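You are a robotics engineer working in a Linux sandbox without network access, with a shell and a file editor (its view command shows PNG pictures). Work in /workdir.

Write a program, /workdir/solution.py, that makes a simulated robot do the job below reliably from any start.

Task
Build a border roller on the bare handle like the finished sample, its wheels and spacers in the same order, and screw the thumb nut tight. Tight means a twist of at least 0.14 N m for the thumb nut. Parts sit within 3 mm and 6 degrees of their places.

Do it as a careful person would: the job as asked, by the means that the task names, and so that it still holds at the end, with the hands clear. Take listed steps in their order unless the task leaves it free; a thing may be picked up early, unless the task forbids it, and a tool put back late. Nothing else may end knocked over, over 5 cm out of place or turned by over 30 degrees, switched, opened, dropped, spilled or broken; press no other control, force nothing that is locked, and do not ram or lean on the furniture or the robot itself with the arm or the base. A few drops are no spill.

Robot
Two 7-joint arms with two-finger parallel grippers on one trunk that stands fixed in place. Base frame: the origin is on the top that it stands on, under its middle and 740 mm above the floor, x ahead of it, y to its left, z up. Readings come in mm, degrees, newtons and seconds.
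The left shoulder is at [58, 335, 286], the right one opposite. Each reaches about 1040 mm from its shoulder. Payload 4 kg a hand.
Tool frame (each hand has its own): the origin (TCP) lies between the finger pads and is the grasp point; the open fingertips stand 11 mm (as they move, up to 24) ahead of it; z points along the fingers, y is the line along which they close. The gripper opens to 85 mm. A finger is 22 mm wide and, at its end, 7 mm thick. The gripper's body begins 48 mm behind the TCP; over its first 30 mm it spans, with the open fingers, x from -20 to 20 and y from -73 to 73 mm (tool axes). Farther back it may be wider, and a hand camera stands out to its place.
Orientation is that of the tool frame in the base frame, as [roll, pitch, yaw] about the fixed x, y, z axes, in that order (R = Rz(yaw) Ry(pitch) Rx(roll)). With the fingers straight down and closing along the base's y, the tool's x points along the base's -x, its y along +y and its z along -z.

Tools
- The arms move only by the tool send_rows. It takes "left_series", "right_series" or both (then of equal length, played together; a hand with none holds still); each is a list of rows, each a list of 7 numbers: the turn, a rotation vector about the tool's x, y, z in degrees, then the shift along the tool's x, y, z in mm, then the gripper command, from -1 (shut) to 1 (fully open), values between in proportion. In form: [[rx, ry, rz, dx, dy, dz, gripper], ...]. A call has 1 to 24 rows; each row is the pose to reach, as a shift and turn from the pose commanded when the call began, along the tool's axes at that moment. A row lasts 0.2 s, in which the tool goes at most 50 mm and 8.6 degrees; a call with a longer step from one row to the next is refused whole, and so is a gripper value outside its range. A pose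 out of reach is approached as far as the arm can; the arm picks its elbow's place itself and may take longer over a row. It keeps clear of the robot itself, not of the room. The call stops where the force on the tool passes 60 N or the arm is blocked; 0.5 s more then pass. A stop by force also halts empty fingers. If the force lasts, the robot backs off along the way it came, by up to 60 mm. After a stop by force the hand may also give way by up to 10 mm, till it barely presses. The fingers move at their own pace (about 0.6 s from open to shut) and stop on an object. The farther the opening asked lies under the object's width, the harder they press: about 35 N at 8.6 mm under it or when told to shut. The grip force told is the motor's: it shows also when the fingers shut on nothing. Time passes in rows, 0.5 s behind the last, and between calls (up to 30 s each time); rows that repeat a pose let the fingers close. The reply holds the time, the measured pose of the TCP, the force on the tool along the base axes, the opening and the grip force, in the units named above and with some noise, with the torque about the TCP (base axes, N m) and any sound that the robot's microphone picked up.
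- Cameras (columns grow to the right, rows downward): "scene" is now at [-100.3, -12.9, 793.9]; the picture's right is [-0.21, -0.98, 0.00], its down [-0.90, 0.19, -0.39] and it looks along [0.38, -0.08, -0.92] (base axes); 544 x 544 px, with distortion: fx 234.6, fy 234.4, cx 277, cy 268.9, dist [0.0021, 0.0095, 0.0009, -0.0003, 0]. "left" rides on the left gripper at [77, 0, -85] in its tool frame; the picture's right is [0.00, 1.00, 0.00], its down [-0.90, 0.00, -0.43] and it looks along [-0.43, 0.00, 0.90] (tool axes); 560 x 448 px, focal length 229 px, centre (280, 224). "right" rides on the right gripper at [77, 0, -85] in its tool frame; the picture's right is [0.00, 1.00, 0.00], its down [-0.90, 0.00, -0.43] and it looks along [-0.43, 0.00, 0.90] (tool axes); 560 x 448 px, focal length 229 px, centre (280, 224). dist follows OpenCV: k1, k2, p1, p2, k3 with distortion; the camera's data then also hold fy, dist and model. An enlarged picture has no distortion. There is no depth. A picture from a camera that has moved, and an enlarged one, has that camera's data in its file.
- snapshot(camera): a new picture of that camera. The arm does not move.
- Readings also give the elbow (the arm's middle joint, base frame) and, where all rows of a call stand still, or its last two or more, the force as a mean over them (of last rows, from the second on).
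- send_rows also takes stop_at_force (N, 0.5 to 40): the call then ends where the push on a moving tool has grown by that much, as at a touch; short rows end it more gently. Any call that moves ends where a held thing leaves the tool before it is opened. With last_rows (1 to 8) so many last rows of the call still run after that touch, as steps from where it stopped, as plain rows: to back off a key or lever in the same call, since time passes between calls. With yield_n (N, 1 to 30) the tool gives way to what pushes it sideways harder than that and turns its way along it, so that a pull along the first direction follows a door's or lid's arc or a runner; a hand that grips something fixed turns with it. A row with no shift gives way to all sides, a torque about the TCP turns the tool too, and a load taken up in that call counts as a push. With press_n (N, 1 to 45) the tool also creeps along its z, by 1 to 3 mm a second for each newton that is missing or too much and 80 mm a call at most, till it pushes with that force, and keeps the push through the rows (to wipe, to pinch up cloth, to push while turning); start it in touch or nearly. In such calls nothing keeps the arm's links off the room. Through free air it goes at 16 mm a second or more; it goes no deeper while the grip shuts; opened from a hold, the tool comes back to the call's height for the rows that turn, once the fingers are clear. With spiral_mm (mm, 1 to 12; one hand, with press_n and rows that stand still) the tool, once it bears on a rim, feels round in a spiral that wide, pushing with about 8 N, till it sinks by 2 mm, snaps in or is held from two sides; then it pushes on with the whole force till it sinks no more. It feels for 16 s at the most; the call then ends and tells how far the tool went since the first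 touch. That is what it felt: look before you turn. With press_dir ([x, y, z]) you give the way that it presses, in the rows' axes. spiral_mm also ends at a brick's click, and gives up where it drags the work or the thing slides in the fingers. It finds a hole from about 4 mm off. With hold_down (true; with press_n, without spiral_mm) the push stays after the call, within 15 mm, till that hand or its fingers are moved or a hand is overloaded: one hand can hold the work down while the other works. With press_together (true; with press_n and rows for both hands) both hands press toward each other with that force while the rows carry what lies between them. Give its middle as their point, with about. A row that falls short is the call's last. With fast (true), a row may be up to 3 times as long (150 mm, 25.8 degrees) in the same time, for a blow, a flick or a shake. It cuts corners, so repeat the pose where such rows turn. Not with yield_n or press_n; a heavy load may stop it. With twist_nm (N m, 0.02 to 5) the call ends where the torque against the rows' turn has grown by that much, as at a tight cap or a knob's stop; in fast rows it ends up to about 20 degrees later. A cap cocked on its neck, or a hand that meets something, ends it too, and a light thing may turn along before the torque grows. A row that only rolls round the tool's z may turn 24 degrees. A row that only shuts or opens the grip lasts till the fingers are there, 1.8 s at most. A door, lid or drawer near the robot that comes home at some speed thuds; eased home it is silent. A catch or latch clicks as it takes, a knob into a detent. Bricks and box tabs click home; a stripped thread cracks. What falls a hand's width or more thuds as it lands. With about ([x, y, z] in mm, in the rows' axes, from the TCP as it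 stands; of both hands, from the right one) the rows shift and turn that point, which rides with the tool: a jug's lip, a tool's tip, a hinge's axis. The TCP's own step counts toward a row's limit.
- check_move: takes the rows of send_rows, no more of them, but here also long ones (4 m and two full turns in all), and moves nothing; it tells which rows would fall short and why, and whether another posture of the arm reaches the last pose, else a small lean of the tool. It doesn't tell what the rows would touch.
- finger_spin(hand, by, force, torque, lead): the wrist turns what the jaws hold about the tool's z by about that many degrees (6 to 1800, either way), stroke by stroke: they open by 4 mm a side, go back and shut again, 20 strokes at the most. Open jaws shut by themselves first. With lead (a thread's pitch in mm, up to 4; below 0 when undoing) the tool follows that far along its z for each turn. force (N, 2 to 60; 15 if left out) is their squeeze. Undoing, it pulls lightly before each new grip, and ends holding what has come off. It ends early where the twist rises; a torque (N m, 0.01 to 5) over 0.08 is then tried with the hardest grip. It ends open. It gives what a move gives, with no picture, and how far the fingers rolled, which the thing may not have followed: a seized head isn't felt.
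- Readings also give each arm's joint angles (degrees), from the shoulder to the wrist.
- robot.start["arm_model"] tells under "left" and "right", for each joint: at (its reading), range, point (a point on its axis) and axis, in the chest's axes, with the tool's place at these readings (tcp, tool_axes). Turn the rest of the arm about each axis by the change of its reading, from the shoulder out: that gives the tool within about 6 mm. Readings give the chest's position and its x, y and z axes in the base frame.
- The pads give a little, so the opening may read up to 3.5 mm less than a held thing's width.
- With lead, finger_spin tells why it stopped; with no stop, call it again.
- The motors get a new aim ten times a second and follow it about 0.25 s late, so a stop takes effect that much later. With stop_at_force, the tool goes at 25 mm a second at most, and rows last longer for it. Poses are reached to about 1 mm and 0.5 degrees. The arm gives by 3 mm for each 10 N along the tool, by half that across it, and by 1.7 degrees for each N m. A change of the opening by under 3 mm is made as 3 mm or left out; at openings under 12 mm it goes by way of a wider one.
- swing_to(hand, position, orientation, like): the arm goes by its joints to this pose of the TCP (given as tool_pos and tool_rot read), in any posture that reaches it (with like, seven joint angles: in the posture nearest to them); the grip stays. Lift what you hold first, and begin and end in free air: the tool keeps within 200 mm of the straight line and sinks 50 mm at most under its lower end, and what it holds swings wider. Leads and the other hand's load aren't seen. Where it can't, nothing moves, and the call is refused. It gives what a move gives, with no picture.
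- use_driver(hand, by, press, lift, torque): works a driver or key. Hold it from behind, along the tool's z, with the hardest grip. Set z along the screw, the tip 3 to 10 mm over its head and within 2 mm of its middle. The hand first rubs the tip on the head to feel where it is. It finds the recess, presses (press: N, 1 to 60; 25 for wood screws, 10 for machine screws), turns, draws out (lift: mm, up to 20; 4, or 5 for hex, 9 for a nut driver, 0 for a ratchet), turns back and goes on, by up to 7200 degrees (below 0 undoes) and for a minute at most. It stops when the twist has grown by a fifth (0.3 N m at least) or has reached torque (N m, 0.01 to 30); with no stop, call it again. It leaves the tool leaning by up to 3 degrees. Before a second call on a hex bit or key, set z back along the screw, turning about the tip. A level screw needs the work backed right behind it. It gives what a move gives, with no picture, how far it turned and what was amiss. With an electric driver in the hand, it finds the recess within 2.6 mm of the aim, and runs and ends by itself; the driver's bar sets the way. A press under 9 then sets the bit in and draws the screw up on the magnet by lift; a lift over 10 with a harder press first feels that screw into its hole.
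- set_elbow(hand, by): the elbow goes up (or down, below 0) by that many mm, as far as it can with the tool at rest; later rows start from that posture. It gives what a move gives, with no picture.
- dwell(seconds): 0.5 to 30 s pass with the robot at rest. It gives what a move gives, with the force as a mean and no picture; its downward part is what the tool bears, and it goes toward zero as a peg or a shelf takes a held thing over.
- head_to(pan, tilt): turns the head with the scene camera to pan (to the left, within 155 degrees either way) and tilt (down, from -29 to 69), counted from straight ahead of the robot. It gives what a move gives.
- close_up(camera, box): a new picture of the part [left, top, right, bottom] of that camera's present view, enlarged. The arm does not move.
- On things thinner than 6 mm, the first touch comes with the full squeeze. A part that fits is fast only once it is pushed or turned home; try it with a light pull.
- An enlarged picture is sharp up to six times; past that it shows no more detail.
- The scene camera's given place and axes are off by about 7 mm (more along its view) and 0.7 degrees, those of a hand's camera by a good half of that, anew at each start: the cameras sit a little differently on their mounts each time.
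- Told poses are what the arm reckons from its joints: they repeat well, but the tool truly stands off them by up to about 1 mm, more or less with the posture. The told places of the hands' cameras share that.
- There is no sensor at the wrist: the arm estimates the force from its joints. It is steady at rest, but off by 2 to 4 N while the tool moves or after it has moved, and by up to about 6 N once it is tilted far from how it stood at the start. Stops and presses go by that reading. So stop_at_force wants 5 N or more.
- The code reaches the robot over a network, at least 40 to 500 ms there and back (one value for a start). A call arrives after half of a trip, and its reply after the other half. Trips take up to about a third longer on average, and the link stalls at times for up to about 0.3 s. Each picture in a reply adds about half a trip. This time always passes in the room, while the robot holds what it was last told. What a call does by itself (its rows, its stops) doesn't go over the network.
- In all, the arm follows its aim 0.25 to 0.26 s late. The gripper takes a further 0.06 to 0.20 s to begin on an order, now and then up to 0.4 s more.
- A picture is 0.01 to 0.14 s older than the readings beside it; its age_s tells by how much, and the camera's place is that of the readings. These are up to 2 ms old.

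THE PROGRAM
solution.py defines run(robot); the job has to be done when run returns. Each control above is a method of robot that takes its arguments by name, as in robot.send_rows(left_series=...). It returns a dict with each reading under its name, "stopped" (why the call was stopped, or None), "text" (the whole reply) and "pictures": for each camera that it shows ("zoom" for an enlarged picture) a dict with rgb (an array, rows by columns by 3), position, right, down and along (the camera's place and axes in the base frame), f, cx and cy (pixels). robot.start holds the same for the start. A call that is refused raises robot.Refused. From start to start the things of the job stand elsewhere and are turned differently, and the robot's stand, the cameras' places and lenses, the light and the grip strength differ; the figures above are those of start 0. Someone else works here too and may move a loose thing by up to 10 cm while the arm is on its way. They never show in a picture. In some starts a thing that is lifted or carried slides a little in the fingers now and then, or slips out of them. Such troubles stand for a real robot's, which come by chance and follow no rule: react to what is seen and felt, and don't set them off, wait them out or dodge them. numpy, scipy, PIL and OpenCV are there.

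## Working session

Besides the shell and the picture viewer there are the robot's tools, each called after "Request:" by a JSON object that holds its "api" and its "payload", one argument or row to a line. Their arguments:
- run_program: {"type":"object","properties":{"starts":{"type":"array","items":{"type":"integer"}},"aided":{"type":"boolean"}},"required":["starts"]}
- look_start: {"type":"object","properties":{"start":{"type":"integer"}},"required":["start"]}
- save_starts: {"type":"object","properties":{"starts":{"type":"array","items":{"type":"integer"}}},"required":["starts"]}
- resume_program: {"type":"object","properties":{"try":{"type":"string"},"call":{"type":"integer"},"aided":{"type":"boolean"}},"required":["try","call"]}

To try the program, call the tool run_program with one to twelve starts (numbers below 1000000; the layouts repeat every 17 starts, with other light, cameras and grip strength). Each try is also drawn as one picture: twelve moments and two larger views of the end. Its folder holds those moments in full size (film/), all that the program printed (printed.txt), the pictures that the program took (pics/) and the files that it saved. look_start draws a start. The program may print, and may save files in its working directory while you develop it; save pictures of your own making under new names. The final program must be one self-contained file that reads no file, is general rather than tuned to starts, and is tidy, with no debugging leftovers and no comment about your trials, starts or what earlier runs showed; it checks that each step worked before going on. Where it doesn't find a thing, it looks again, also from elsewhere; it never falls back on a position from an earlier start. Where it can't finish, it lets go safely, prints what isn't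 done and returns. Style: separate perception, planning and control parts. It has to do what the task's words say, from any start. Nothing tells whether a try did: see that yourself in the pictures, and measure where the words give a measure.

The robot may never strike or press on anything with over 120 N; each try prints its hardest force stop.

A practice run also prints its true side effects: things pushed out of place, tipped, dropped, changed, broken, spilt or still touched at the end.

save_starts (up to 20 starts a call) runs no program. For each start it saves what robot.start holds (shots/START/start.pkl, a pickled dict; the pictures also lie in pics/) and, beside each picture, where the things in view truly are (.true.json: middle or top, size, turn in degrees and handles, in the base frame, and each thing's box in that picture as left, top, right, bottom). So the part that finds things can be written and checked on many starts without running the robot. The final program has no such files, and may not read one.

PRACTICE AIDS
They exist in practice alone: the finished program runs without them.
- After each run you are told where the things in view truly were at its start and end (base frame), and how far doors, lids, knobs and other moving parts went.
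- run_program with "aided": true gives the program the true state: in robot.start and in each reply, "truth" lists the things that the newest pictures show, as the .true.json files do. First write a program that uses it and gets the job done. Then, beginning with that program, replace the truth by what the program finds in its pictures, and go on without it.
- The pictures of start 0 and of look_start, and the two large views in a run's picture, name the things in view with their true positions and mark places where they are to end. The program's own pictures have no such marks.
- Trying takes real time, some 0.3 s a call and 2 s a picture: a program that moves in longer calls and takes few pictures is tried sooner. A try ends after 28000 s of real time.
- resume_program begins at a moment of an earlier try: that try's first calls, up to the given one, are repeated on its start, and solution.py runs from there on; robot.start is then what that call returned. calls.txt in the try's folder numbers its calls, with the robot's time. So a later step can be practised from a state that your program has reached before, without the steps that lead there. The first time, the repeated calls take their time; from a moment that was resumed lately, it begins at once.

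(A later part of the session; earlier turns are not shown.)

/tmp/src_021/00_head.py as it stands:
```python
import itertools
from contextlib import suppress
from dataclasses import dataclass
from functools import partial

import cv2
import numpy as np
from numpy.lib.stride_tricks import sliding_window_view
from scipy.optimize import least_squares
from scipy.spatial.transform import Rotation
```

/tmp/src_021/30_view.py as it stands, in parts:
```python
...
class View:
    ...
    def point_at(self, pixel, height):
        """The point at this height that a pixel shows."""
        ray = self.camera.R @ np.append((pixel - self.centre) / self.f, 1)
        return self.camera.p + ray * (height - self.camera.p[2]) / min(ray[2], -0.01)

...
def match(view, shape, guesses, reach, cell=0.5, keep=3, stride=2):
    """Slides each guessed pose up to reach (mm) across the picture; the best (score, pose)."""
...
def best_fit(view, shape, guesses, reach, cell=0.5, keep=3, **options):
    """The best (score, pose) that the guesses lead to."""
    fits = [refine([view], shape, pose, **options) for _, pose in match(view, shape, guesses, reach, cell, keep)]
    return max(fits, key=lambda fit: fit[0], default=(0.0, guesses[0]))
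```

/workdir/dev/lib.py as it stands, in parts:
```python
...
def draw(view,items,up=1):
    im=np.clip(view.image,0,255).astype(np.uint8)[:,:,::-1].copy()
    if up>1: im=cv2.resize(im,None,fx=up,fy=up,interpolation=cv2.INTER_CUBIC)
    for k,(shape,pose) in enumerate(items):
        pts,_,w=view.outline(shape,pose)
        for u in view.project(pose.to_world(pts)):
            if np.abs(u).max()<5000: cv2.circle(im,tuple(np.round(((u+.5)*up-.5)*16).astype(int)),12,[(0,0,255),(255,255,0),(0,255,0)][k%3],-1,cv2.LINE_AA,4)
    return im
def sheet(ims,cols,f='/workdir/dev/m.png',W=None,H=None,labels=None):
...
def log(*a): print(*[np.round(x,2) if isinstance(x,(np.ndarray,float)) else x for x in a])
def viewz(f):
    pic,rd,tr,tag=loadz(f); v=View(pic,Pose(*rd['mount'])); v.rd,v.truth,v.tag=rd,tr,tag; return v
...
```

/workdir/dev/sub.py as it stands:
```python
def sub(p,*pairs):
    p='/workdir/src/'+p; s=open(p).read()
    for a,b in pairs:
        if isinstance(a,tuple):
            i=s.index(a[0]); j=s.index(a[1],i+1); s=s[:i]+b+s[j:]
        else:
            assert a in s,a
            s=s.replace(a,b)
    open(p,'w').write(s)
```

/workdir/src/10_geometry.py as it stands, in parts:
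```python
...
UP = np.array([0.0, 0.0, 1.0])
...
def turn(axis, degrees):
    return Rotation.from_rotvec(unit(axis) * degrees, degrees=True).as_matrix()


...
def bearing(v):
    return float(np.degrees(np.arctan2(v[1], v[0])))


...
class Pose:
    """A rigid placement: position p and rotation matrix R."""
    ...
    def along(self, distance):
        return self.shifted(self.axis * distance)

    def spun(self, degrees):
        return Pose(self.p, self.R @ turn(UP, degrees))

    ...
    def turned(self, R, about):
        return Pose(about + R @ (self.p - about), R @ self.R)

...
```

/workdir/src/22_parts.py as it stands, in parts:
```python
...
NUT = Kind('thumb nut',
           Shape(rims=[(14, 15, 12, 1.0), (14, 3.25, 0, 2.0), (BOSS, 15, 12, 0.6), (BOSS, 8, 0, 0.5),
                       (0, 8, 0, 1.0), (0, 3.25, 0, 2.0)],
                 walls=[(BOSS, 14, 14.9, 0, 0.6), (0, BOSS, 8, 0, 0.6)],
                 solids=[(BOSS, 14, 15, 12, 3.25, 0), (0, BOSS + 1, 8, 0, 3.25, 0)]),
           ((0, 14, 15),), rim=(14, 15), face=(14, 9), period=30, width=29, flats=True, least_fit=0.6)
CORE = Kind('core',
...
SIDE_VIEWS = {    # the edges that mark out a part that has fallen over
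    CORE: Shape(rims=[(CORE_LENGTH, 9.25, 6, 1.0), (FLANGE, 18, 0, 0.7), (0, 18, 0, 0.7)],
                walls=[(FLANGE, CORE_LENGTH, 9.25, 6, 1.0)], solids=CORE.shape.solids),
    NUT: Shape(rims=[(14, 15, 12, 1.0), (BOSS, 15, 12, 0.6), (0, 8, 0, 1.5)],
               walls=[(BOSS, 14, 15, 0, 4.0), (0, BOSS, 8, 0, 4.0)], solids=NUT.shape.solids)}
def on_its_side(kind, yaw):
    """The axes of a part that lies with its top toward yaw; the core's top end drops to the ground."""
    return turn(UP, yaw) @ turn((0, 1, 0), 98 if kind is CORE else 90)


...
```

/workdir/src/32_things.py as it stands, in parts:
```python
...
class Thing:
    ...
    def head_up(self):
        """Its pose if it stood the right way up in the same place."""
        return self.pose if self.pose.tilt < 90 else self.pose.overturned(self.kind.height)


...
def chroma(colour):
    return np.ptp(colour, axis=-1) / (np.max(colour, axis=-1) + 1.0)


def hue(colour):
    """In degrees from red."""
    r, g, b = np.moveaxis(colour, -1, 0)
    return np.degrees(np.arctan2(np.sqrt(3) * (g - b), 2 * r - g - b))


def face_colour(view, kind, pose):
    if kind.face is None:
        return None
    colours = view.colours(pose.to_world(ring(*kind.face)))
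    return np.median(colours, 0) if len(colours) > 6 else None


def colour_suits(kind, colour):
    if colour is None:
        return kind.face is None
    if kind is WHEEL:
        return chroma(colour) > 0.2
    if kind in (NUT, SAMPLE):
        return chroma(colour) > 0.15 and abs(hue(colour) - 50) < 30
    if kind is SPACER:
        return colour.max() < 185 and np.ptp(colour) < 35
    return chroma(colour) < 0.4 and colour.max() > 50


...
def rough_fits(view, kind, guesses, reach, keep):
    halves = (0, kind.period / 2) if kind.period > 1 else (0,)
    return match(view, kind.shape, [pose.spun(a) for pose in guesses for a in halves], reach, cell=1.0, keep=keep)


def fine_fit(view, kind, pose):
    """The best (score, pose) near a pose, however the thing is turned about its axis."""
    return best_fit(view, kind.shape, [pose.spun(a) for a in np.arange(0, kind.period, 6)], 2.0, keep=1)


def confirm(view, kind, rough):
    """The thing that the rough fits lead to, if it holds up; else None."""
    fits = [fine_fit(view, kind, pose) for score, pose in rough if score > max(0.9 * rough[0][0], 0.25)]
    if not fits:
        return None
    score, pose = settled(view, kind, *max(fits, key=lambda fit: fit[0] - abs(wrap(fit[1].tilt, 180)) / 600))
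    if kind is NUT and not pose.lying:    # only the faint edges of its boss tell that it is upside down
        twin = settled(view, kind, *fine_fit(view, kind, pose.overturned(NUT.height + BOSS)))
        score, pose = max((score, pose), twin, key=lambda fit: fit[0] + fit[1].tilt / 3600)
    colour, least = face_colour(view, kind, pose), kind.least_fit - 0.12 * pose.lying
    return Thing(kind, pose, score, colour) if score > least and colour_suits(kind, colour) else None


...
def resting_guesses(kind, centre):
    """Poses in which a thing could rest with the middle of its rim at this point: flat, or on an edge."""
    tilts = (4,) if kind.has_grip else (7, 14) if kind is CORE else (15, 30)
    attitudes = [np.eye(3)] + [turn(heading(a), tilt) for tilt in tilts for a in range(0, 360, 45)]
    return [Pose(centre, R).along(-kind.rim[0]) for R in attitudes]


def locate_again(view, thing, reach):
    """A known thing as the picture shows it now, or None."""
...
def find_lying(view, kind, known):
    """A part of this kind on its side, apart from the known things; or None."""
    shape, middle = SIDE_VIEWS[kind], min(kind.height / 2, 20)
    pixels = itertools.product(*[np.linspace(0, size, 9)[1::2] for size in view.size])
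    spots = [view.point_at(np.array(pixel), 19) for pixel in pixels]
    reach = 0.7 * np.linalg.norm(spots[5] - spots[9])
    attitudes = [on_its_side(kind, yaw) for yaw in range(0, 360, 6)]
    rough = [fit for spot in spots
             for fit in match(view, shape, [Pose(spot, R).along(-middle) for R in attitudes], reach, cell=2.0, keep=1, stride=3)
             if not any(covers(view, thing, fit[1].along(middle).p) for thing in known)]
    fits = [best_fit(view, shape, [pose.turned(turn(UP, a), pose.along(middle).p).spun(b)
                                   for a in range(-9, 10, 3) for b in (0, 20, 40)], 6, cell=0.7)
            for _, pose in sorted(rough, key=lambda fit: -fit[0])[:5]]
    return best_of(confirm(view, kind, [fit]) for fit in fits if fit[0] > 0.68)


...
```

View /workdir/dev/m.png

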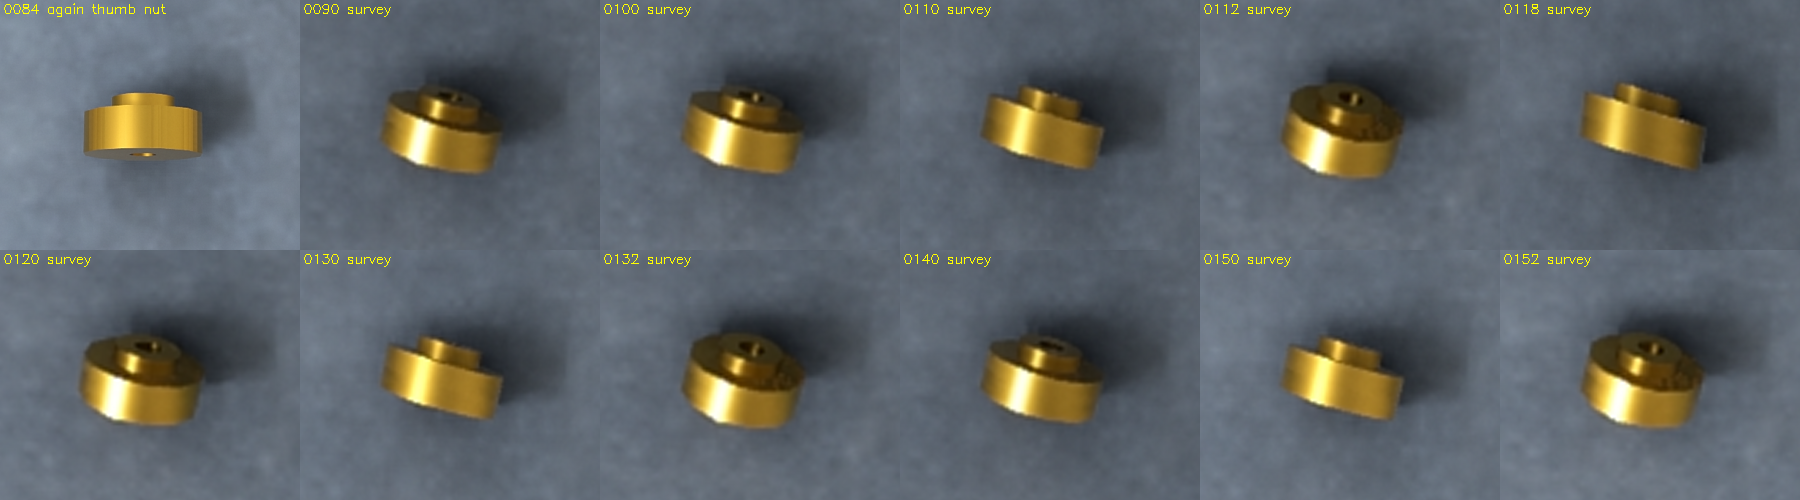

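```bash
cd /workdir; grep -n -B1 "again thumb nut None" runs/025_start14/log.txt; cat > /tmp/t.py <<'E'
exec(open('/workdir/dev/lib.py').read())
import re
n0=int(re.findall(r'# (\d+) close_up left again thumb nut\nagain thumb nut None',open('runs/025_start14/log.txt').read())[0])
v=viewz(f'runs/025_start14/z{n0:04d}.pkl'); p=Pose([404.17,  99.06,  22.  ],turn(UP,14.3)@turn((1,0,0),180)); print([t for t in v.truth if 'nut' in t['name']])
th=Thing(NUT,p); rs=rough_fits(v,NUT,[p,*resting_guesses(NUT,th.head_up.along(14).p)],10,8)
print([(round(s,2),round(q.tilt),round(fine_fit(v,NUT,q)[0],2)) for s,q in rs], fine_fit(v,NUT,p)[0]); im0=draw(v,[(NUT.shape,fine_fit(v,NUT,p)[1])])
v=viewz('runs/025_start14/z0084.pkl'); p=Pose([392,87,22.5],on_its_side(NUT,30)).along(-7); f=fine_fit(v,NUT,p); print(f[0],face_colour(v,NUT,f[1]))
for n in (90,110,112,118,120):
    view=viewz(f'runs/025_start14/z{n:04d}.pkl'); kind=NUT;shape, middle = SIDE_VIEWS[kind], 7
    pixels = itertools.product(*[np.linspace(0, size, 9)[1::2] for size in view.size])
    spots = [view.point_at(np.array(pixel), 19) for pixel in pixels]
    reach = 0.7 * np.linalg.norm(spots[5] - spots[9])
    attitudes = [on_its_side(kind, yaw) for yaw in range(0, 360, 6)]
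    for cell in (2.0,1.2):
        t0=time.time()
        rough = [fit for spot in spots for fit in match(view, shape, [Pose(spot, R).along(-middle) for R in attitudes], reach, cell=cell, keep=1, stride=3)]
        out=[]
        for k,(s,pose) in enumerate(sorted(rough, key=lambda fit: -fit[0])):
            if np.linalg.norm((pose.along(7).p-[392,87,0])[:2])<12:
                fit=best_fit(view, shape, [pose.turned(turn(UP, a), pose.along(middle).p).spun(b) for a in range(-9, 10, 3) for b in (0, 20, 40)], 6, cell=0.7)
                out.append((k,round(s,2),round(bearing(pose.axis)),round(fit[0],2)))
        print(n,cell,out,round(time.time()-t0,1))
    f=best_fit(view,shape,[p.spun(a) for a in (0,10,20)],3); print('   true',round(f[0],2),round(fine_fit(view,NUT,f[1])[0],2),face_colour(view,NUT,f[1]))
sheet([im0],1)
E
python3 /tmp/t.py
```

```text
90-# 56 close_up left again thumb nut
91:again thumb nut None
--
138-# 84 close_up left again thumb nut
139:again thumb nut None
[{'name': 'thumb nut', 'centre': [404.0, 101.0, 15.0], 'size': [30.0, 30.0, 14.0], 'yaw': -16.0, 'tilt': 180, 'foot_top_z': [8.0, 22.0]}]
[(0.37, 15, 0.28), (0.36, 15, 0.33), (0.35, 15, 0.35), (0.33, 180, 0.88), (0.32, 15, 0.25), (0.32, 180, 0.88), (0.32, 15, 0.23), (0.31, 15, 0.24)] 0.8765612512062639
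0.7561505043275528 [100.  96.  87.]
90 2.0 [(2, 0.38, -156, 0.59)] 0.6
90 1.2 [(0, 0.42, -156, 0.59)] 0.6
   true 0.6 0.61 [173.5 136.   43.5]
110 2.0 [(2, 0.36, 30, 0.68), (10, 0.31, 54, 0.31)] 0.6
110 1.2 [(2, 0.4, 30, 0.69), (7, 0.32, 48, 0.31), (9, 0.29, 48, 0.31)] 0.7
   true 0.67 0.66 [154.  119.5  53.5]
112 2.0 [(0, 0.45, -156, 0.76)] 0.6
112 1.2 [(0, 0.53, -150, 0.76)] 0.6
   true 0.66 0.65 [145.  110.5  35.5]
118 2.0 [(1, 0.42, 30, 0.67), (5, 0.38, 30, 0.67), (9, 0.34, -132, 0.54), (10, 0.32, 42, 0.67)] 0.6
118 1.2 [(1, 0.43, 30, 0.67), (2, 0.42, 30, 0.67), (5, 0.37, 36, 0.67), (10, 0.34, 36, 0.67)] 0.7
   true 0.66 0.69 [143. 113.  57.]
120 2.0 [(0, 0.45, -156, 0.72), (1, 0.43, -168, 0.72), (3, 0.41, -150, 0.73), (6, 0.37, -156, 0.73)] 0.7
120 1.2 [(0, 0.52, -150, 0.73), (1, 0.48, -156, 0.72), (2, 0.43, -150, 0.73), (4, 0.39, -150, 0.72)] 0.7
   true 0.65 0.66 [154.5 117.   42.5]
```

View /workdir/dev/m.png

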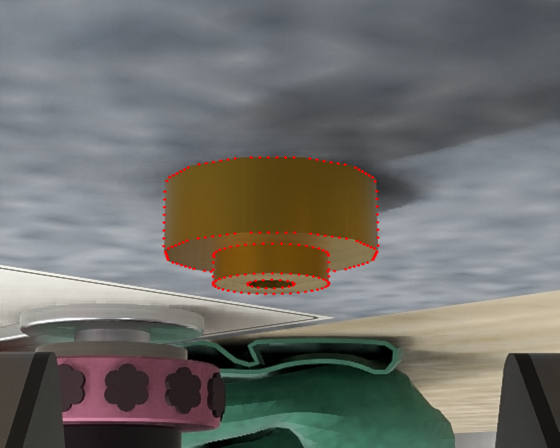

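```bash
cd /workdir; cat > /tmp/e12.py <<'E'
import sys; sys.path.insert(0,'dev')
from sub import sub
sub('22_parts.py',("rim=(14, 15), face=(14, 9)","rim=(14, 15), face=(9, 9)"))
sub('32_things.py',
("return chroma(colour) > 0.15 and abs(hue(colour) - 50) < 30","return chroma(colour) > 0.3 and abs(hue(colour) - 50) < 30"),
("for score, pose in rough if score > max(0.9 * rough[0][0], 0.25)]","for score, pose in rough if score > max(0.75 * rough[0][0], 0.25)]"),
("if kind is NUT and not pose.lying:    # only the faint edges of its boss tell that it is upside down","if kind is NUT:    # only the faint edges of its boss tell which way round it is"),
("if fit[0] > 0.68)","if fit[0] > 0.66)"))
E
python3 /tmp/e12.py; cat > /tmp/t.py <<'E'
exec(open('/workdir/dev/lib.py').read())
v=viewz(f'runs/025_start14/z0056.pkl'); p=Pose([404.17,  99.06,  22.  ],turn(UP,14.3)@turn((1,0,0),180)); s=locate_again(v,Thing(NUT,p),10); print(s.score,s.pose.tilt,s.colour)
for y in (30,210):
    v=viewz('runs/025_start14/z0084.pkl'); s=locate_again(v,Thing(NUT,Pose([392,87,22.5],on_its_side(NUT,y)).along(-7)),20); print(s and (s.score,bearing(s.pose.axis),s.colour))
for f in [f'025_start14/z{n:04d}' for n in (90,100,110,112,118,120)]+['023_start6/z0075','023_start6/z0077','023_start6/z0085','023_start6/z0087']:
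    s=find_lying(viewz(f'runs/{f}.pkl'),NUT,[]); print(f,s and (round(s.score,2),s.middle,round(bearing(s.pose.axis)),s.colour))
E
export OMP_NUM_THREADS=1 OPENBLAS_NUM_THREADS=1; python3 /tmp/t.py; time python3 dev/t_again.py '02[1-5]_*'
```

```text
0.8765612512062639 179.99681049671764 [99.5 73.  23. ]
(0.7698585620313232, 29.86384291634409, array([189. , 149.5,  49.5], dtype=float32))
None
025_start14/z0090 None
025_start14/z0100 None
025_start14/z0110 (0.66, array([393.17,  85.53,  18.55]), 30, array([152.5, 117. ,  36.5], dtype=float32))
025_start14/z0112 (0.64, array([394.56,  86.91,  17.98]), 30, array([112.,  86.,  25.], dtype=float32))
025_start14/z0118 (0.69, array([392.86,  84.91,  19.28]), 30, array([147.5, 112.5,  35.5], dtype=float32))
025_start14/z0120 (0.67, array([394.99,  85.75,  17.91]), 30, array([143.5, 110. ,  34.5], dtype=float32))
023_start6/z0075 None
023_start6/z0077 (0.72, array([469.24, 123.19,  17.99]), 61, array([105.5,  79. ,  21.5], dtype=float32))
023_start6/z0085 None
023_start6/z0087 (0.71, array([469.49, 123.68,  17.55]), 60, array([99.5, 76. , 18.5], dtype=float32))
448 ok 416
022_start12/z0070.pkl core [431.0, 39.0, 40.0] 0 (0.91, array([429.47,  38.38,  41.96]), 0)
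022_start12/z0072.pkl core [431.0, 39.0, 40.0] 0 (0.91, array([429.2 ,  38.16,  41.72]), 0)
025_start14/z0056.pkl thumb nut [404.0, 101.0, 15.0] 180 None
025_start6/z0060.pkl thumb nut [477.0, 116.0, 15.0] 180 None
real	1m9.022s
user	2m10.158s
sys	0m1.813s
```

```bash
cd /workdir; ls; ls src dev; wc -l src/*; cat dev/mk.sh; ls runs 2>/dev/null | tail -5
```

```text
dev
pics
runs
shots
solution.py
src
start0
dev:
base.py
d11.py
dbg.py
drop.py
drops.py
flip.py
geo.py
kin.py
lefts0.png
lefts1.png
lefts2.png
lg.sh
lib.py
lst.py
m.png
m2.png
mk.sh
mont.py
mount2.pkl
q.py
scenes0.png
scenes1.png
scenes2.png
show.py
sub.py
t1.py
t10.py
t11.py
t12.py
t13.py
t14.py
t15.py
t16.py
t17.py
t2.py
t3.py
t4.py
t5.py
t6.py
t7.py
t8.py
t9.py
t_again.py
t_held.py
t_seat.py
t_stock.py
things1.pkl
tr.sh
x_small.py
x_sp.py
x_survey.py
x_tip.py

src:
00_head.py
10_geometry.py
20_shapes.py
22_parts.py
30_view.py
32_things.py
33_sample.py
35_calib.py
40_kinematics.py
45_plans.py
50_control.py
60_job.py
   11 src/00_head.py
  112 src/10_geometry.py
   93 src/20_shapes.py
  111 src/22_parts.py
  190 src/30_view.py
  257 src/32_things.py
   29 src/33_sample.py
   24 src/35_calib.py
  166 src/40_kinematics.py
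  238 src/45_plans.py
  205 src/50_control.py
  530 src/60_job.py
 1966 total
#!/bin/bash
# mk.sh: debug build;  mk.sh final: clean build;  further files are appended to a debug build
cd /workdir
if [ "$1" = final ]; then cat src/*.py | grep -v '# DBG$' > solution.py
else cat src/*.py dev/dbg.py "$@" > solution.py; fi
python3 -c "import ast;ast.parse(open('solution.py').read())"
024_start6
024_start7
025_start14
025_start6
025_start7
```

```bash
cd /workdir; cat src/00_head.py src/10_geometry.py src/20_shapes.py
```

```text
import itertools
from contextlib import suppress
from dataclasses import dataclass, replace
from functools import partial

import cv2
import numpy as np
from numpy.lib.stride_tricks import sliding_window_view
from scipy.optimize import least_squares
from scipy.spatial.transform import Rotation

# ----------------------------------------------------------------------------
# Geometry
# ----------------------------------------------------------------------------

UP = np.array([0.0, 0.0, 1.0])


def unit(v):
    v = np.asarray(v, float)
    return v / np.linalg.norm(v, axis=-1, keepdims=True)


def turn(axis, degrees):
    return Rotation.from_rotvec(unit(axis) * degrees, degrees=True).as_matrix()


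def heading(degrees):
    a = np.radians(degrees)
    return np.array([np.cos(a), np.sin(a), 0.0])


def bearing(v):
    return float(np.degrees(np.arctan2(v[1], v[0])))


def wrap(degrees, period=360.0):
    return (degrees + period / 2) % period - period / 2


def angle_between(a, b):
    return float(np.degrees(np.arctan2(np.linalg.norm(np.cross(a, b)), np.dot(a, b))))


def shortest_turn(a, b):
    """The least rotation that takes direction a to direction b."""
    axis = np.cross(a, b)
    if np.linalg.norm(axis) < 1e-9:
        return np.eye(3) if np.dot(a, b) > 0 else turn(np.cross(a, [0.6, 0.8, 0.0]), 180)
    return turn(axis, angle_between(a, b))


class Pose:
    """A rigid placement: position p and rotation matrix R."""

    def __init__(self, p=(0, 0, 0), R=None):
        self.p = np.array(p, float)
        self.R = np.eye(3) if R is None else np.array(R, float)

    def __matmul__(self, other):
        return Pose(self.p + self.R @ other.p, self.R @ other.R)

    def inverse(self):
        return Pose(-self.R.T @ self.p, self.R.T)

    def to_world(self, points):
        return np.asarray(points, float) @ self.R.T + self.p

    def to_local(self, points):
        return (np.asarray(points, float) - self.p) @ self.R

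    def shifted(self, by):
        return Pose(self.p + by, self.R)

    def along(self, distance):
        return self.shifted(self.axis * distance)

    def spun(self, degrees):
        return Pose(self.p, self.R @ turn(UP, degrees))

    def overturned(self, height):
        """The pose in which a thing of this height fills the same room upside down."""
        return self @ Pose(height * UP, turn((1, 0, 0), 180))

    def turned(self, R, about):
        return Pose(about + R @ (self.p - about), R @ self.R)

    @property
    def axis(self):
        return self.R[:, 2]

    @property
    def tilt(self):
        return angle_between(self.axis, UP)

    @property
    def lying(self):
        return 45 < self.tilt < 135

    @property
    def yaw(self):
        return bearing(self.R[:, 0])

    def angle_to(self, other):
        return float(np.degrees(Rotation.from_matrix(self.R.T @ other.R).magnitude()))

    def toward(self, other, share):
        rotation = Rotation.from_matrix(other.R @ self.R.T).as_rotvec()
        return Pose(self.p + share * (other.p - self.p), Rotation.from_rotvec(share * rotation).as_matrix() @ self.R)

    def upright(self):
        return Pose(self.p, shortest_turn(self.axis, UP) @ self.R)


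def straight_path(waypoints, step=45.0, turn_step=8.0):
    """Poses along straight lines through the waypoints, at most a step apart; the first is left out."""
    path = []
    for start, goal in zip(waypoints, waypoints[1:]):
        count = int(np.ceil(max(np.linalg.norm(goal.p - start.p) / step, start.angle_to(goal) / turn_step, 1)))
        path += [start.toward(goal, share) for share in np.arange(1, count + 1) / count]
    return path


# ----------------------------------------------------------------------------
# The parts
# ----------------------------------------------------------------------------

def polygon_norm(xy, sides):
    """Distance from the axis, measured so that a regular polygon is a circle."""
    r = np.hypot(xy[..., 0], xy[..., 1])
    if not sides:
        return r
    step = 2 * np.pi / sides
    off = np.arctan2(xy[..., 1], xy[..., 0]) % step - step / 2
    return r * np.cos(off) / np.cos(step / 2)


class Shape:
    """The edges of a part in its own frame: z along the axis from the underside.

    rims:   (z, radius, sides, weight), a circle where sides is 0
    walls:  (z0, z1, radius, sides, weight), seen by their outline or corners
    lines:  (start, end, weight)
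    solids: (z0, z1, radius, sides, bore, bore sides), which hide edges
    boxes:  (low corner, high corner), which hide edges too
    """

    def __init__(self, rims=(), walls=(), lines=(), solids=(), boxes=(), spacing=1.2):
        self.rims, self.walls, self.solids, self.boxes, self.spacing = rims, walls, solids, boxes, spacing
        self.round_walls = [w for w in walls if not w[3]]
        parts = [self._line(*line) for line in lines]
        for z, radius, sides, weight in rims:
            if sides:
                ring = self._corners(radius, sides)
                parts += [self._line(a + z * UP, b + z * UP, weight)
                          for a, b in zip(ring, np.roll(ring, -1, 0))]
            else:
                ring = self._corners(radius, max(12, int(2 * np.pi * radius / spacing)))
                parts.append((ring + z * UP, np.cross(UP, ring) / radius, np.full(len(ring), weight)))
        for z0, z1, radius, sides, weight in walls:
            parts += [self._line(c + z0 * UP, c + z1 * UP, weight) for c in self._corners(radius, sides)]
        self.fixed = [tuple(np.concatenate(x) for x in zip(*parts))]

    @staticmethod
    def stacked(layers, above=-1.0):
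        """One shape of several (shape, height) on one axis, with only the edges above a height."""
        rims = [(z + rim[0], *rim[1:]) for shape, z in layers for rim in shape.rims if z + rim[0] > above]
        walls = [(max(z + wall[0], above), z + wall[1], *wall[2:]) for shape, z in layers for wall in shape.walls
                 if z + wall[1] > above]
        solids = [(z + solid[0], z + solid[1], *solid[2:]) for shape, z in layers for solid in shape.solids]
        return Shape(rims=rims, walls=walls, solids=solids)

    @staticmethod
    def _corners(radius, count):
        a = np.arange(count) * 2 * np.pi / max(count, 1)
        return radius * np.stack([np.cos(a), np.sin(a), 0 * a], 1)

    def _line(self, a, b, weight):
        a, b = np.array(a, float), np.array(b, float)
        count = max(2, int(np.linalg.norm(b - a) / self.spacing))
        t = (np.arange(count)[:, None] + 1.0) / (count + 1)
        return a + t * (b - a), np.tile(unit(b - a), (count, 1)), np.full(count, weight)

    def edges(self, eye, stride=1):
        """Points, tangents and weights of the edges that an eye at this place sees."""
        parts = list(self.fixed)
        reach = np.hypot(eye[0], eye[1])
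        for z0, z1, radius, _, weight in self.round_walls:
            if reach > 1.3 * radius:
                for side in (-1, 1):
                    c = radius * heading(bearing(eye) + side * np.degrees(np.arccos(radius / reach)))
                    parts.append(self._line(c + z0 * UP, c + z1 * UP, weight))
        points, tangents, weights = (np.concatenate(x)[::stride] for x in zip(*parts))
        seen = ~self.hides(points, eye)
        return points[seen], tangents[seen], weights[seen]

    def hides(self, points, eye, skin=0.12):
        """Which points lie behind this shape."""
        rays = unit(eye - points)
        rays[np.abs(rays) < 1e-6] = 1e-6
        hidden = np.zeros(len(points), bool)
        for z0, z1, radius, sides, bore, bore_sides in self.solids:
            t = np.sort((np.array([z0 + skin, z1 - skin]) - points[:, 2:]) / rays[:, 2:], 1)
            nearest = -(points[:, :2] * rays[:, :2]).sum(1) / (rays[:, :2] ** 2).sum(1)
            low, high = np.maximum(t[:, :1], 0), t[:, 1:]
            across = (radius + bore) / 2 / np.hypot(rays[:, :1], rays[:, 1:2])
            steps = np.hstack([low, high, nearest[:, None] + across * [-1, 0, 1], low + [0.5, 1.5, 4, 8, 14]])
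            xy = points[:, None, :2] + np.clip(steps, low, high)[..., None] * rays[:, None, :2]
            inside = (polygon_norm(xy, sides) < radius - skin) & (polygon_norm(xy, bore_sides) > bore + skin)
            hidden |= inside.any(1) & (high > low)[:, 0]
        for low, high in self.boxes:
            t = np.sort(np.stack([(np.add(low, skin) - points) / rays, (np.subtract(high, skin) - points) / rays]), 0)
            hidden |= np.maximum(t[0].max(1), 0) < t[1].min(1)
        return hidden
```

```bash
cd /workdir; dev/mk.sh; grep -n "DBG" src/*.py | wc -l; cat dev/dbg.py; cat src/22_parts.py src/30_view.py
```

```text
20

import pickle as _pk, time as _tm
def _pack(pic):
    d=dict(pic); d['rgb']=cv2.imencode('.png',np.ascontiguousarray(pic['rgb'][:,:,::-1]))[1]; return d
_LOG=open('log.txt','w'); np.set_printoptions(precision=2,suppress=True,linewidth=200,legacy='1.25')
def log(*a):
    print(*[np.round(x,2) if isinstance(x,(np.ndarray,float)) else x for x in a],file=_LOG,flush=True)
_call=Rig.call
_N=[0]
def _dcall(self,control,**k):
    _N[0]+=1
    try: r=_call(self,control,**k)
    except Trouble as e:
        log('#',_N[0],control,'REFUSED',e); raise
    h=k.get('hand') or ('right' if 'right_series' in k else 'left')
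    if control=='close_up':
        _pk.dump((_pack(r['pictures']['zoom']),dict({a:b for a,b in self.readings.items() if a not in('pictures','text','arm_model')},mount=(self.left.mount.p,self.left.mount.R)),r.get('truth'),getattr(self,'tag','')),open('z%04d.pkl'%_N[0],'wb'))
        log('#',_N[0],'close_up',k['camera'],getattr(self,'tag',''))
    elif control=='check_move':
        if 'short' in r['text']: log('#',_N[0],r['text'])
    elif h+'_tool_pos' in r:
        extra=[l for l in r['text'].split('\n') if not l.startswith(('left_','right_','chest','head pan','time_s','left joints','right joints'))]
        log('#',_N[0],r['time_s'],control,h,{a:b for a,b in k.items() if not a.endswith('series') and a not in('hand','position','orientation','like')} or '',r[h+'_tool_pos'],r[h+'_tool_rot'],'F',r[h+'_contact_force'],'T',r[h+'_torque'],'w',r[h+'_grip_width'],r[h+'_grasp_force'],'q',[round(x) for x in r[h+'_joint angles']],' | '.join(extra))
    return r
Rig.call=_dcall
def outline_of(corners, weight):
    return [(a, b, weight) for a, b in zip(corners, np.roll(corners, -1, 0))]


def rectangle(low, high, z, weight):
    return outline_of([(low[0], low[1], z), (high[0], low[1], z), (high[0], high[1], z), (low[0], high[1], z)], weight)


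def keyed_ring(radius, height, underside):
    """A chamfered ring with a chamfered six-sided bore."""
    return Shape(
        rims=[(height, radius - 0.6, 0, 0.5), (height - 0.6, radius, 0, 1.0), (0.6, radius, 0, underside),
              (height, 10.8, 6, 1.5), (height - 1.2, 9.55, 6, 1.5), (1.2, 9.55, 6, 0.7)],
        solids=[(0.6, height - 0.6, radius, 0, 10.6, 6), (1.2, height - 1.2, 12, 0, 9.55, 6),
                (0, height, radius - 0.6, 0, 10.8, 6)])


@dataclass(frozen=True, eq=False)
class Kind:
    """A sort of thing. Its frame has z along its axis, from its underside."""
    name: str
    shape: Shape
    drums: tuple               # its bulk, as cylinders (z0, z1, radius)
    rim: tuple                 # the circle by which it is spotted: (z, radius)
    face: tuple = None         # a circle that shows its colour: (z, radius)
    period: float = 1          # the turn after which it looks the same
    width: float = 0           # between the fingers
    flats: bool = False        # the fingers have to meet its flats
    has_grip: bool = False     # a wooden grip runs along its x
    least_fit: float = 0.52    # the share of its edges that a picture has to show

    @property
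    def height(self):
        return max(z1 for _, z1, _ in self.drums)


BOARD_TOP = 8.0
BOARD_HALF = np.array([330.0, 105.0])
GRIP_BOX = (np.array([50.0, -15.0, 0.0]), np.array([150.0, 15.0, 20.0]))
TANG_BOX = (np.array([12.0, -11.0, 0.0]), np.array([50.0, 11.0, 5.0]))
AXLE_TIP = 92.0
CORE_SEAT = 8.6
CORE_LENGTH = 64.6
CORE_TOP = CORE_SEAT + CORE_LENGTH
FLANGE = 4.0
BOSS = 4.0

BOARD = Shape(lines=rectangle(-BOARD_HALF, BOARD_HALF, BOARD_TOP, 1.0) + rectangle(-BOARD_HALF, BOARD_HALF, 0, 0.5),
              boxes=[((*-BOARD_HALF, 0), (*BOARD_HALF, BOARD_TOP))], spacing=4.0)
FINGER = Shape(lines=[((0, 0, 0), (0, 0, -38), 1.0)], boxes=[((-12, -4, -60), (12, 4, 0))])
AXLE = Shape(rims=[(3.8, 21.9, 0, 1.0), (8.3, 8.9, 0, 0.5), (81.8, 4, 0, 1.0), (AXLE_TIP - 1, 3, 0, 1.5), (AXLE_TIP, 2, 0, 2.0)],
             walls=[(9, 81.8, 4, 0, 0.4), (83, AXLE_TIP - 1, 3, 0, 1.5)],
             solids=[(0, 8.3, 8.9, 0, -1, 0), (8, 81.8, 4, 0, -1, 0), (81, AXLE_TIP - 1, 3, 0, -1, 0)])

WHEEL = Kind('wheel', keyed_ring(26.0, 14.0, 0.15), ((0, 14, 27.2),), rim=(14, 26), face=(14, 21), period=60, width=53)
SPACER = Kind('spacer', keyed_ring(16.95, 9.0, 0.6), ((0, 9, 17),), rim=(9, 17), face=(9, 13.8), period=60, width=34)
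COLLAR = Kind('end collar',
              Shape(rims=[(9, 17.95, 0, 1.0), (9, 4.35, 0, 2.0), (0, 17.95, 0, 0.6)], solids=[(0, 9, 17.95, 0, 4.35, 0)]),
              ((0, 9, 18),), rim=(9, 18), face=(9, 11), width=36, least_fit=0.62)
NUT = Kind('thumb nut',
           Shape(rims=[(14, 15, 12, 1.0), (14, 3.25, 0, 2.0), (BOSS, 15, 12, 0.6), (BOSS, 8, 0, 0.5),
                       (0, 8, 0, 1.0), (0, 3.25, 0, 2.0)],
                 walls=[(BOSS, 14, 14.9, 0, 0.6), (0, BOSS, 8, 0, 0.6)],
                 solids=[(BOSS, 14, 15, 12, 3.25, 0), (0, BOSS + 1, 8, 0, 3.25, 0)]),
           ((0, 14, 15),), rim=(14, 15), face=(9, 9), period=30, width=29, flats=True, least_fit=0.6)
CORE = Kind('core',
            Shape(rims=[(CORE_LENGTH, 9.25, 6, 1.5), (CORE_LENGTH, 4.35, 0, 1.5), (FLANGE, 18, 0, 1.0), (0, 18, 0, 0.6),
                        (0, 4.35, 0, 1.0), (FLANGE, 9.25, 6, 0.3)],
                  walls=[(FLANGE, CORE_LENGTH, 9.25, 6, 0.3)],
                  solids=[(0, FLANGE, 18, 0, 4.35, 0), (3, CORE_LENGTH, 9.25, 6, 4.35, 0)]),
            ((0, FLANGE, 18), (0, CORE_LENGTH, 9.3)), rim=(FLANGE, 18), face=(CORE_LENGTH, 6.3), period=60, width=16,
            flats=True, least_fit=0.6)
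SAMPLE = Kind('sample',
              Shape(rims=[(97, 15, 12, 1.5), (97, 3.25, 0, 2.0), (87, 15, 12, 0.5), (82.4, 17.95, 0, 0.7),
                          (73.4, 17.95, 0, 0.7), (72.4, 26, 0, 0.4)],
                    solids=[(87, 97, 15, 12, 3.25, 0), (73.4, 82.4, 17.95, 0, -1, 0)]),
              ((0, 73, 27.2), (0, 97, 18)), rim=(97, 15), face=(97, 9), period=30, has_grip=True)
PARTS = (CORE, WHEEL, SPACER, COLLAR, NUT)
KEYED = (WHEEL, SPACER)
SIDE_VIEWS = {    # the edges that mark out a part that has fallen over
    CORE: Shape(rims=[(CORE_LENGTH, 9.25, 6, 1.0), (FLANGE, 18, 0, 0.7), (0, 18, 0, 0.7)],
                walls=[(FLANGE, CORE_LENGTH, 9.25, 6, 1.0)], solids=CORE.shape.solids),
    NUT: Shape(rims=[(14, 15, 12, 1.0), (BOSS, 15, 12, 0.6), (0, 8, 0, 1.5)],
               walls=[(BOSS, 14, 15, 0, 4.0), (0, BOSS, 8, 0, 4.0)], solids=NUT.shape.solids)}


def on_its_side(kind, yaw):
    """The axes of a part that lies with its top toward yaw; the core's top end drops to the ground."""
    return turn(UP, yaw) @ turn((0, 1, 0), 98 if kind is CORE else 90)


def seats(kinds):
    """The height above the handle's underside at which each of these parts sits, when stacked in turn."""
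    heights, z = [], CORE_SEAT
    for kind in kinds:
        z = {COLLAR: CORE_TOP, NUT: SAMPLE.height - NUT.height}.get(kind, z)
        heights.append(z)
        z += FLANGE if kind is CORE else kind.height + 0.1
    return heights


def roller(kinds, above=-1.0, gap=0.0):
    """The handle with these parts on it, the last a gap over its seat; its shape has the edges above a height."""
    layers = [(kind, z + gap * (i == len(kinds) - 1)) for i, (kind, z) in enumerate(zip(kinds, seats(kinds)))]
    drums = [(0, CORE_SEAT, 22), (0, AXLE_TIP, 4)] + [(z + z0, z + z1, r) for kind, z in layers for z0, z1, r in kind.drums]
    drums += [(CORE_TOP, AXLE_TIP + NUT.height, 15)] * (COLLAR in kinds)    # the nut may be on
    rim = max([(3.8, 22)] + [(z + kind.rim[0], kind.rim[1]) for kind, z in layers if kind is WHEEL])
    shape = Shape.stacked([(AXLE, 0)] + [(kind.shape, z) for kind, z in layers], above)
    return Kind('handle', shape, tuple(drums), rim, period=60 if kinds else 1, width=30, has_grip=True, least_fit=0.38)


# ----------------------------------------------------------------------------
# Perception: pictures and edge fitting
# ----------------------------------------------------------------------------

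EDGE_BINS = 8


def directed_edges(image, faint=0.004, spread=2):
    """For each edge direction, how clearly such an edge lies near each pixel (0 to 1)."""
    image = cv2.GaussianBlur(image, (0, 0), 0.7)
    gx, gy = cv2.Scharr(image, -1, 1, 0) / 32, cv2.Scharr(image, -1, 0, 1) / 32
    xx, yy, xy = (gx * gx).sum(2), (gy * gy).sum(2), (gx * gy).sum(2)
    power, direction = np.hypot(xx - yy, 2 * xy), 0.5 * np.arctan2(2 * xy, xx - yy)
    ridge = (power / (cv2.dilate(power, np.ones((3, 3))) + 1e-9)) ** 2
    strength = ridge * power / (power + max(6 * float(np.median(power)), faint))
    maps = [strength * np.cos(direction - k * np.pi / EDGE_BINS) ** 8 for k in range(EDGE_BINS)]
    return np.stack([cv2.GaussianBlur(cv2.dilate(m, np.ones((spread, spread))), (0, 0), 0.8) for m in maps])


class View:
    """A picture with its camera; mount is the correction to the camera's told pose."""

    def __init__(self, picture, mount=Pose()):
        axes = np.stack([picture['right'], picture['down'], picture['along']], 1)
        self.told = Pose(picture['position'], Rotation.from_matrix(axes).as_matrix())
        self.camera = self.told @ mount
        self.f = float(picture['f'])
        self.centre = np.array([picture['cx'], picture['cy']], float) - 0.5
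        self.image = np.asarray(picture['rgb'], np.float32)
        self.size = np.array(self.image.shape[1::-1])
        self.blockers = []    # (shape, pose) of what is known to stand in the way
        self.board = None     # the parts board's pose, once it is known
        self._smooth, self._edges = {}, {}

    def project(self, points):
        c = self.camera.to_local(points)
        return self.centre + self.f * c[..., :2] / np.maximum(c[..., 2:], 1.0)

    def point_at(self, pixel, height):
        """The point at this height that a pixel shows."""
        ray = self.camera.R @ np.append((pixel - self.centre) / self.f, 1)
        return self.camera.p + ray * (height - self.camera.p[2]) / min(ray[2], -0.01)

    def scale(self, point):
        """Pixels for a millimetre at this point."""
        return self.f / max(self.camera.to_local(point)[2], 1.0)

    def contains(self, pixels, margin=2):
        return ((pixels > margin) & (pixels < self.size - 1 - margin)).all(-1)

    def smooth(self, sigma):
        sigma = round(max(sigma, 0.6), 1)
        if sigma not in self._smooth:
            self._smooth[sigma] = cv2.GaussianBlur(np.sqrt(self.image + 12), (0, 0), sigma)
        return self._smooth[sigma]

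    def edge_maps(self, zoom):
        if zoom not in self._edges:
            small = cv2.resize(self.smooth(0.6), None, fx=zoom, fy=zoom, interpolation=cv2.INTER_AREA)
            self._edges[zoom] = directed_edges(small)
        return self._edges[zoom]

    def from_above(self, centre, reach, cell=1.0):
        """The level plane round a point as it would look from far above, at cell mm a pixel."""
        size, distance = int(2 * reach / cell), 1e5
        above = View({'position': centre + distance * UP, 'right': (1, 0, 0), 'down': (0, -1, 0), 'along': -UP,
                      'f': distance / cell, 'cx': size / 2, 'cy': size / 2, 'rgb': np.zeros((size, size, 3))})
        y, x = (np.mgrid[:size, :size] - above.centre[0]) * cell
        pixels = self.project(centre + np.stack([x, -y, 0 * x], -1)).astype(np.float32)
        image = cv2.GaussianBlur(self.image, (0, 0), 0.4 * cell * self.scale(centre))
        above.image = cv2.remap(image, pixels, None, cv2.INTER_LINEAR, borderMode=cv2.BORDER_REPLICATE)
        return above

    def colours(self, points):
        """The picture's colours at these points, as far as it shows them."""
        u = self.project(points)
        u = np.round(u[self.contains(u) & ~self.blocked(points)]).astype(int)
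        return self.image[u[:, 1], u[:, 0]]

    def blocked(self, points):
        hidden = np.zeros(len(points), bool)
        for shape, pose in self.blockers:
            hidden |= shape.hides(pose.to_local(points), pose.to_local(self.camera.p))
        return hidden

    def outline(self, shape, pose, stride=1):
        """A shape's visible edge points (its frame), with their tangents and weights."""
        points, tangents, weights = shape.edges(pose.to_local(self.camera.p), stride)
        seen = ~self.blocked(pose.to_world(points))
        return points[seen], tangents[seen], weights[seen]

    def normals(self, world, tangents):
        u = self.project(world)
        t = unit(self.project(world + 0.05 * tangents) - u + 1e-9)
        return u, np.stack([-t[:, 1], t[:, 0]], 1)


def match(view, shape, guesses, reach, cell=0.5, keep=3, stride=2):
    """Slides each guessed pose up to reach (mm) across the picture; the best (score, pose)."""
    scale = view.scale(guesses[0].p)
    zoom = min(1.0, 2 ** (round(2 * np.log2(1 / (cell * scale))) / 2))
    n = int(np.ceil(reach * scale * zoom))
    maps = np.pad(view.edge_maps(zoom), ((0, 0), (2 * n + 1,) * 2, (2 * n + 1,) * 2), constant_values=0.15)
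    windows = sliding_window_view(maps, (2 * n + 1, 2 * n + 1), axis=(1, 2))
    found = []
    for pose in guesses:
        points, tangents, weights = view.outline(shape, pose, stride)
        if len(points) < 6:
            continue
        u, normals = view.normals(pose.to_world(points), tangents @ pose.R.T)
        u = np.clip(np.round((u + 0.5) * zoom).astype(int) + n + 1, 0, np.array(windows.shape[2:0:-1]) - 1)
        bins = np.round(np.arctan2(normals[:, 1], normals[:, 0]) * EDGE_BINS / np.pi).astype(int) % EDGE_BINS
        total = np.einsum('i,ijk->jk', weights.astype(np.float32), windows[bins, u[:, 1], u[:, 0]])
        y, x = np.unravel_index(np.argmax(total), total.shape)
        middle = pose.to_world(weights @ points / weights.sum())
        moved = view.point_at(view.project(middle) + (np.array([x, y]) - n) / zoom, middle[2])
        found.append((float(total[y, x] / weights.sum()), pose.shifted(moved - middle)))
    return sorted(found, key=lambda item: -item[0])[:keep]


def nearest_edges(view, pixels, normals, window, scale):
    """For each point, the offset (mm) along its normal to the best edge, and that edge's clearness."""
    blur = max(0.6, 0.2 * window * scale)
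    step = max(0.5, blur / 2)
    count = int(np.ceil((2.5 * window * scale + 1) / step)) + 2
    offsets = np.arange(-count, count + 1) * step
    spread = max(1.0, 0.25 * scale)
    along = np.stack([normals[:, 1], -normals[:, 0]], 1)[:, None] * spread
    grid = pixels[:, None] + offsets[None, :, None] * normals[:, None]
    strips = [cv2.remap(view.smooth(blur), (grid + k * along).astype(np.float32), None, cv2.INTER_LINEAR,
                        borderMode=cv2.BORDER_REPLICATE) for k in (-1.5, -0.5, 0.5, 1.5)]
    profile = sum(strips) / 4
    slope = np.linalg.norm(profile[:, 2:] - profile[:, :-2], axis=2) / (2 * step)
    askew = np.linalg.norm(strips[3] - strips[0], axis=2)[:, 2:-2] / (3 * spread)
    before, here, after = slope[:, :-2], slope[:, 1:-1], slope[:, 2:]
    peak = (here >= before) & (here > after)
    place = offsets[2:-2] + step * 0.5 * (before - after) / np.minimum(before - 2 * here + after, -1e-6)
    place = np.where(peak, place, 0) / scale
    clear = peak * here ** 2 / (here ** 2 + 4 * askew ** 2 + (0.14 / blur) ** 2)
    pick = np.argmax(clear * here ** 0.25 * np.exp(-0.5 * (place / window) ** 2), 1)
    rows = np.arange(len(pick))
    return place[rows, pick], clear[rows, pick]


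def edge_pulls(view, outline, pose, window):
    """How a view's edges pull at a pose: the normal equations, and the weight that agrees and that is in view."""
    points, tangents, weights = outline
    world = pose.to_world(points)
    pixels, normals = view.normals(world, tangents @ pose.R.T)
    inside = view.contains(pixels)
    if inside.sum() < 8:
        return np.zeros((6, 6)), np.zeros(6), 0.0, 0.0
    world, pixels, normals, weights = world[inside], pixels[inside], normals[inside], weights[inside]
    scale = view.scale(world.mean(0))
    window = max(window, 1.6 / scale)
    offset, clear = nearest_edges(view, pixels, normals, window, scale)
    agree = weights * clear * np.exp(-0.5 * (offset / (0.7 * window)) ** 2)
    c = view.camera.to_local(world)
    pull = np.column_stack([normals, -(normals * c[:, :2]).sum(1) / c[:, 2]]) @ view.camera.R.T
    J = np.hstack([pull, np.cross(world - pose.p, pull)])
    w = agree * 0.15 / window ** 2
    return (J.T * w) @ J, J.T @ (w * offset), agree.sum(), weights.sum()


def refine(views, shape, pose, windows=(1.2, 0.8, 0.4, 0.2), slack=(5.0, 5.0, 10.0), prior=None):
    """Fits a pose to the pictures' edges. Returns the share of edges that agree, and the pose.

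    slack tells how far the prior pose may be off: sideways, in height (mm) and in tilt (degrees).
    """
    prior = prior or pose
    stiffness = 1 / np.array([slack[0], slack[0], slack[1], *np.radians([slack[2], slack[2], 20])]) ** 2
    score = 0.0
    for window in windows:
        outlines = [view.outline(shape, pose) for view in views]
        whole = max(outline[2].sum() for outline in outlines)
        for _ in range(3):
            A, b, agreeing, shown = map(sum, zip(*[edge_pulls(*pair, pose, window) for pair in zip(views, outlines)]))
            score = float(agreeing / max(shown, 0.7 * whole, 1.0))
            away = np.append(prior.p - pose.p, np.cross(pose.axis, prior.axis))
            step = np.linalg.solve(A + np.diag(stiffness), b + stiffness * away)
            pose = Pose(pose.p + step[:3], Rotation.from_rotvec(step[3:]).as_matrix() @ pose.R)
    return score, pose


def best_fit(view, shape, guesses, reach, cell=0.5, keep=3, **options):
    """The best (score, pose) that the guesses lead to."""
    fits = [refine([view], shape, pose, **options) for _, pose in match(view, shape, guesses, reach, cell, keep)]
    return max(fits, key=lambda fit: fit[0], default=(0.0, guesses[0]))
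```

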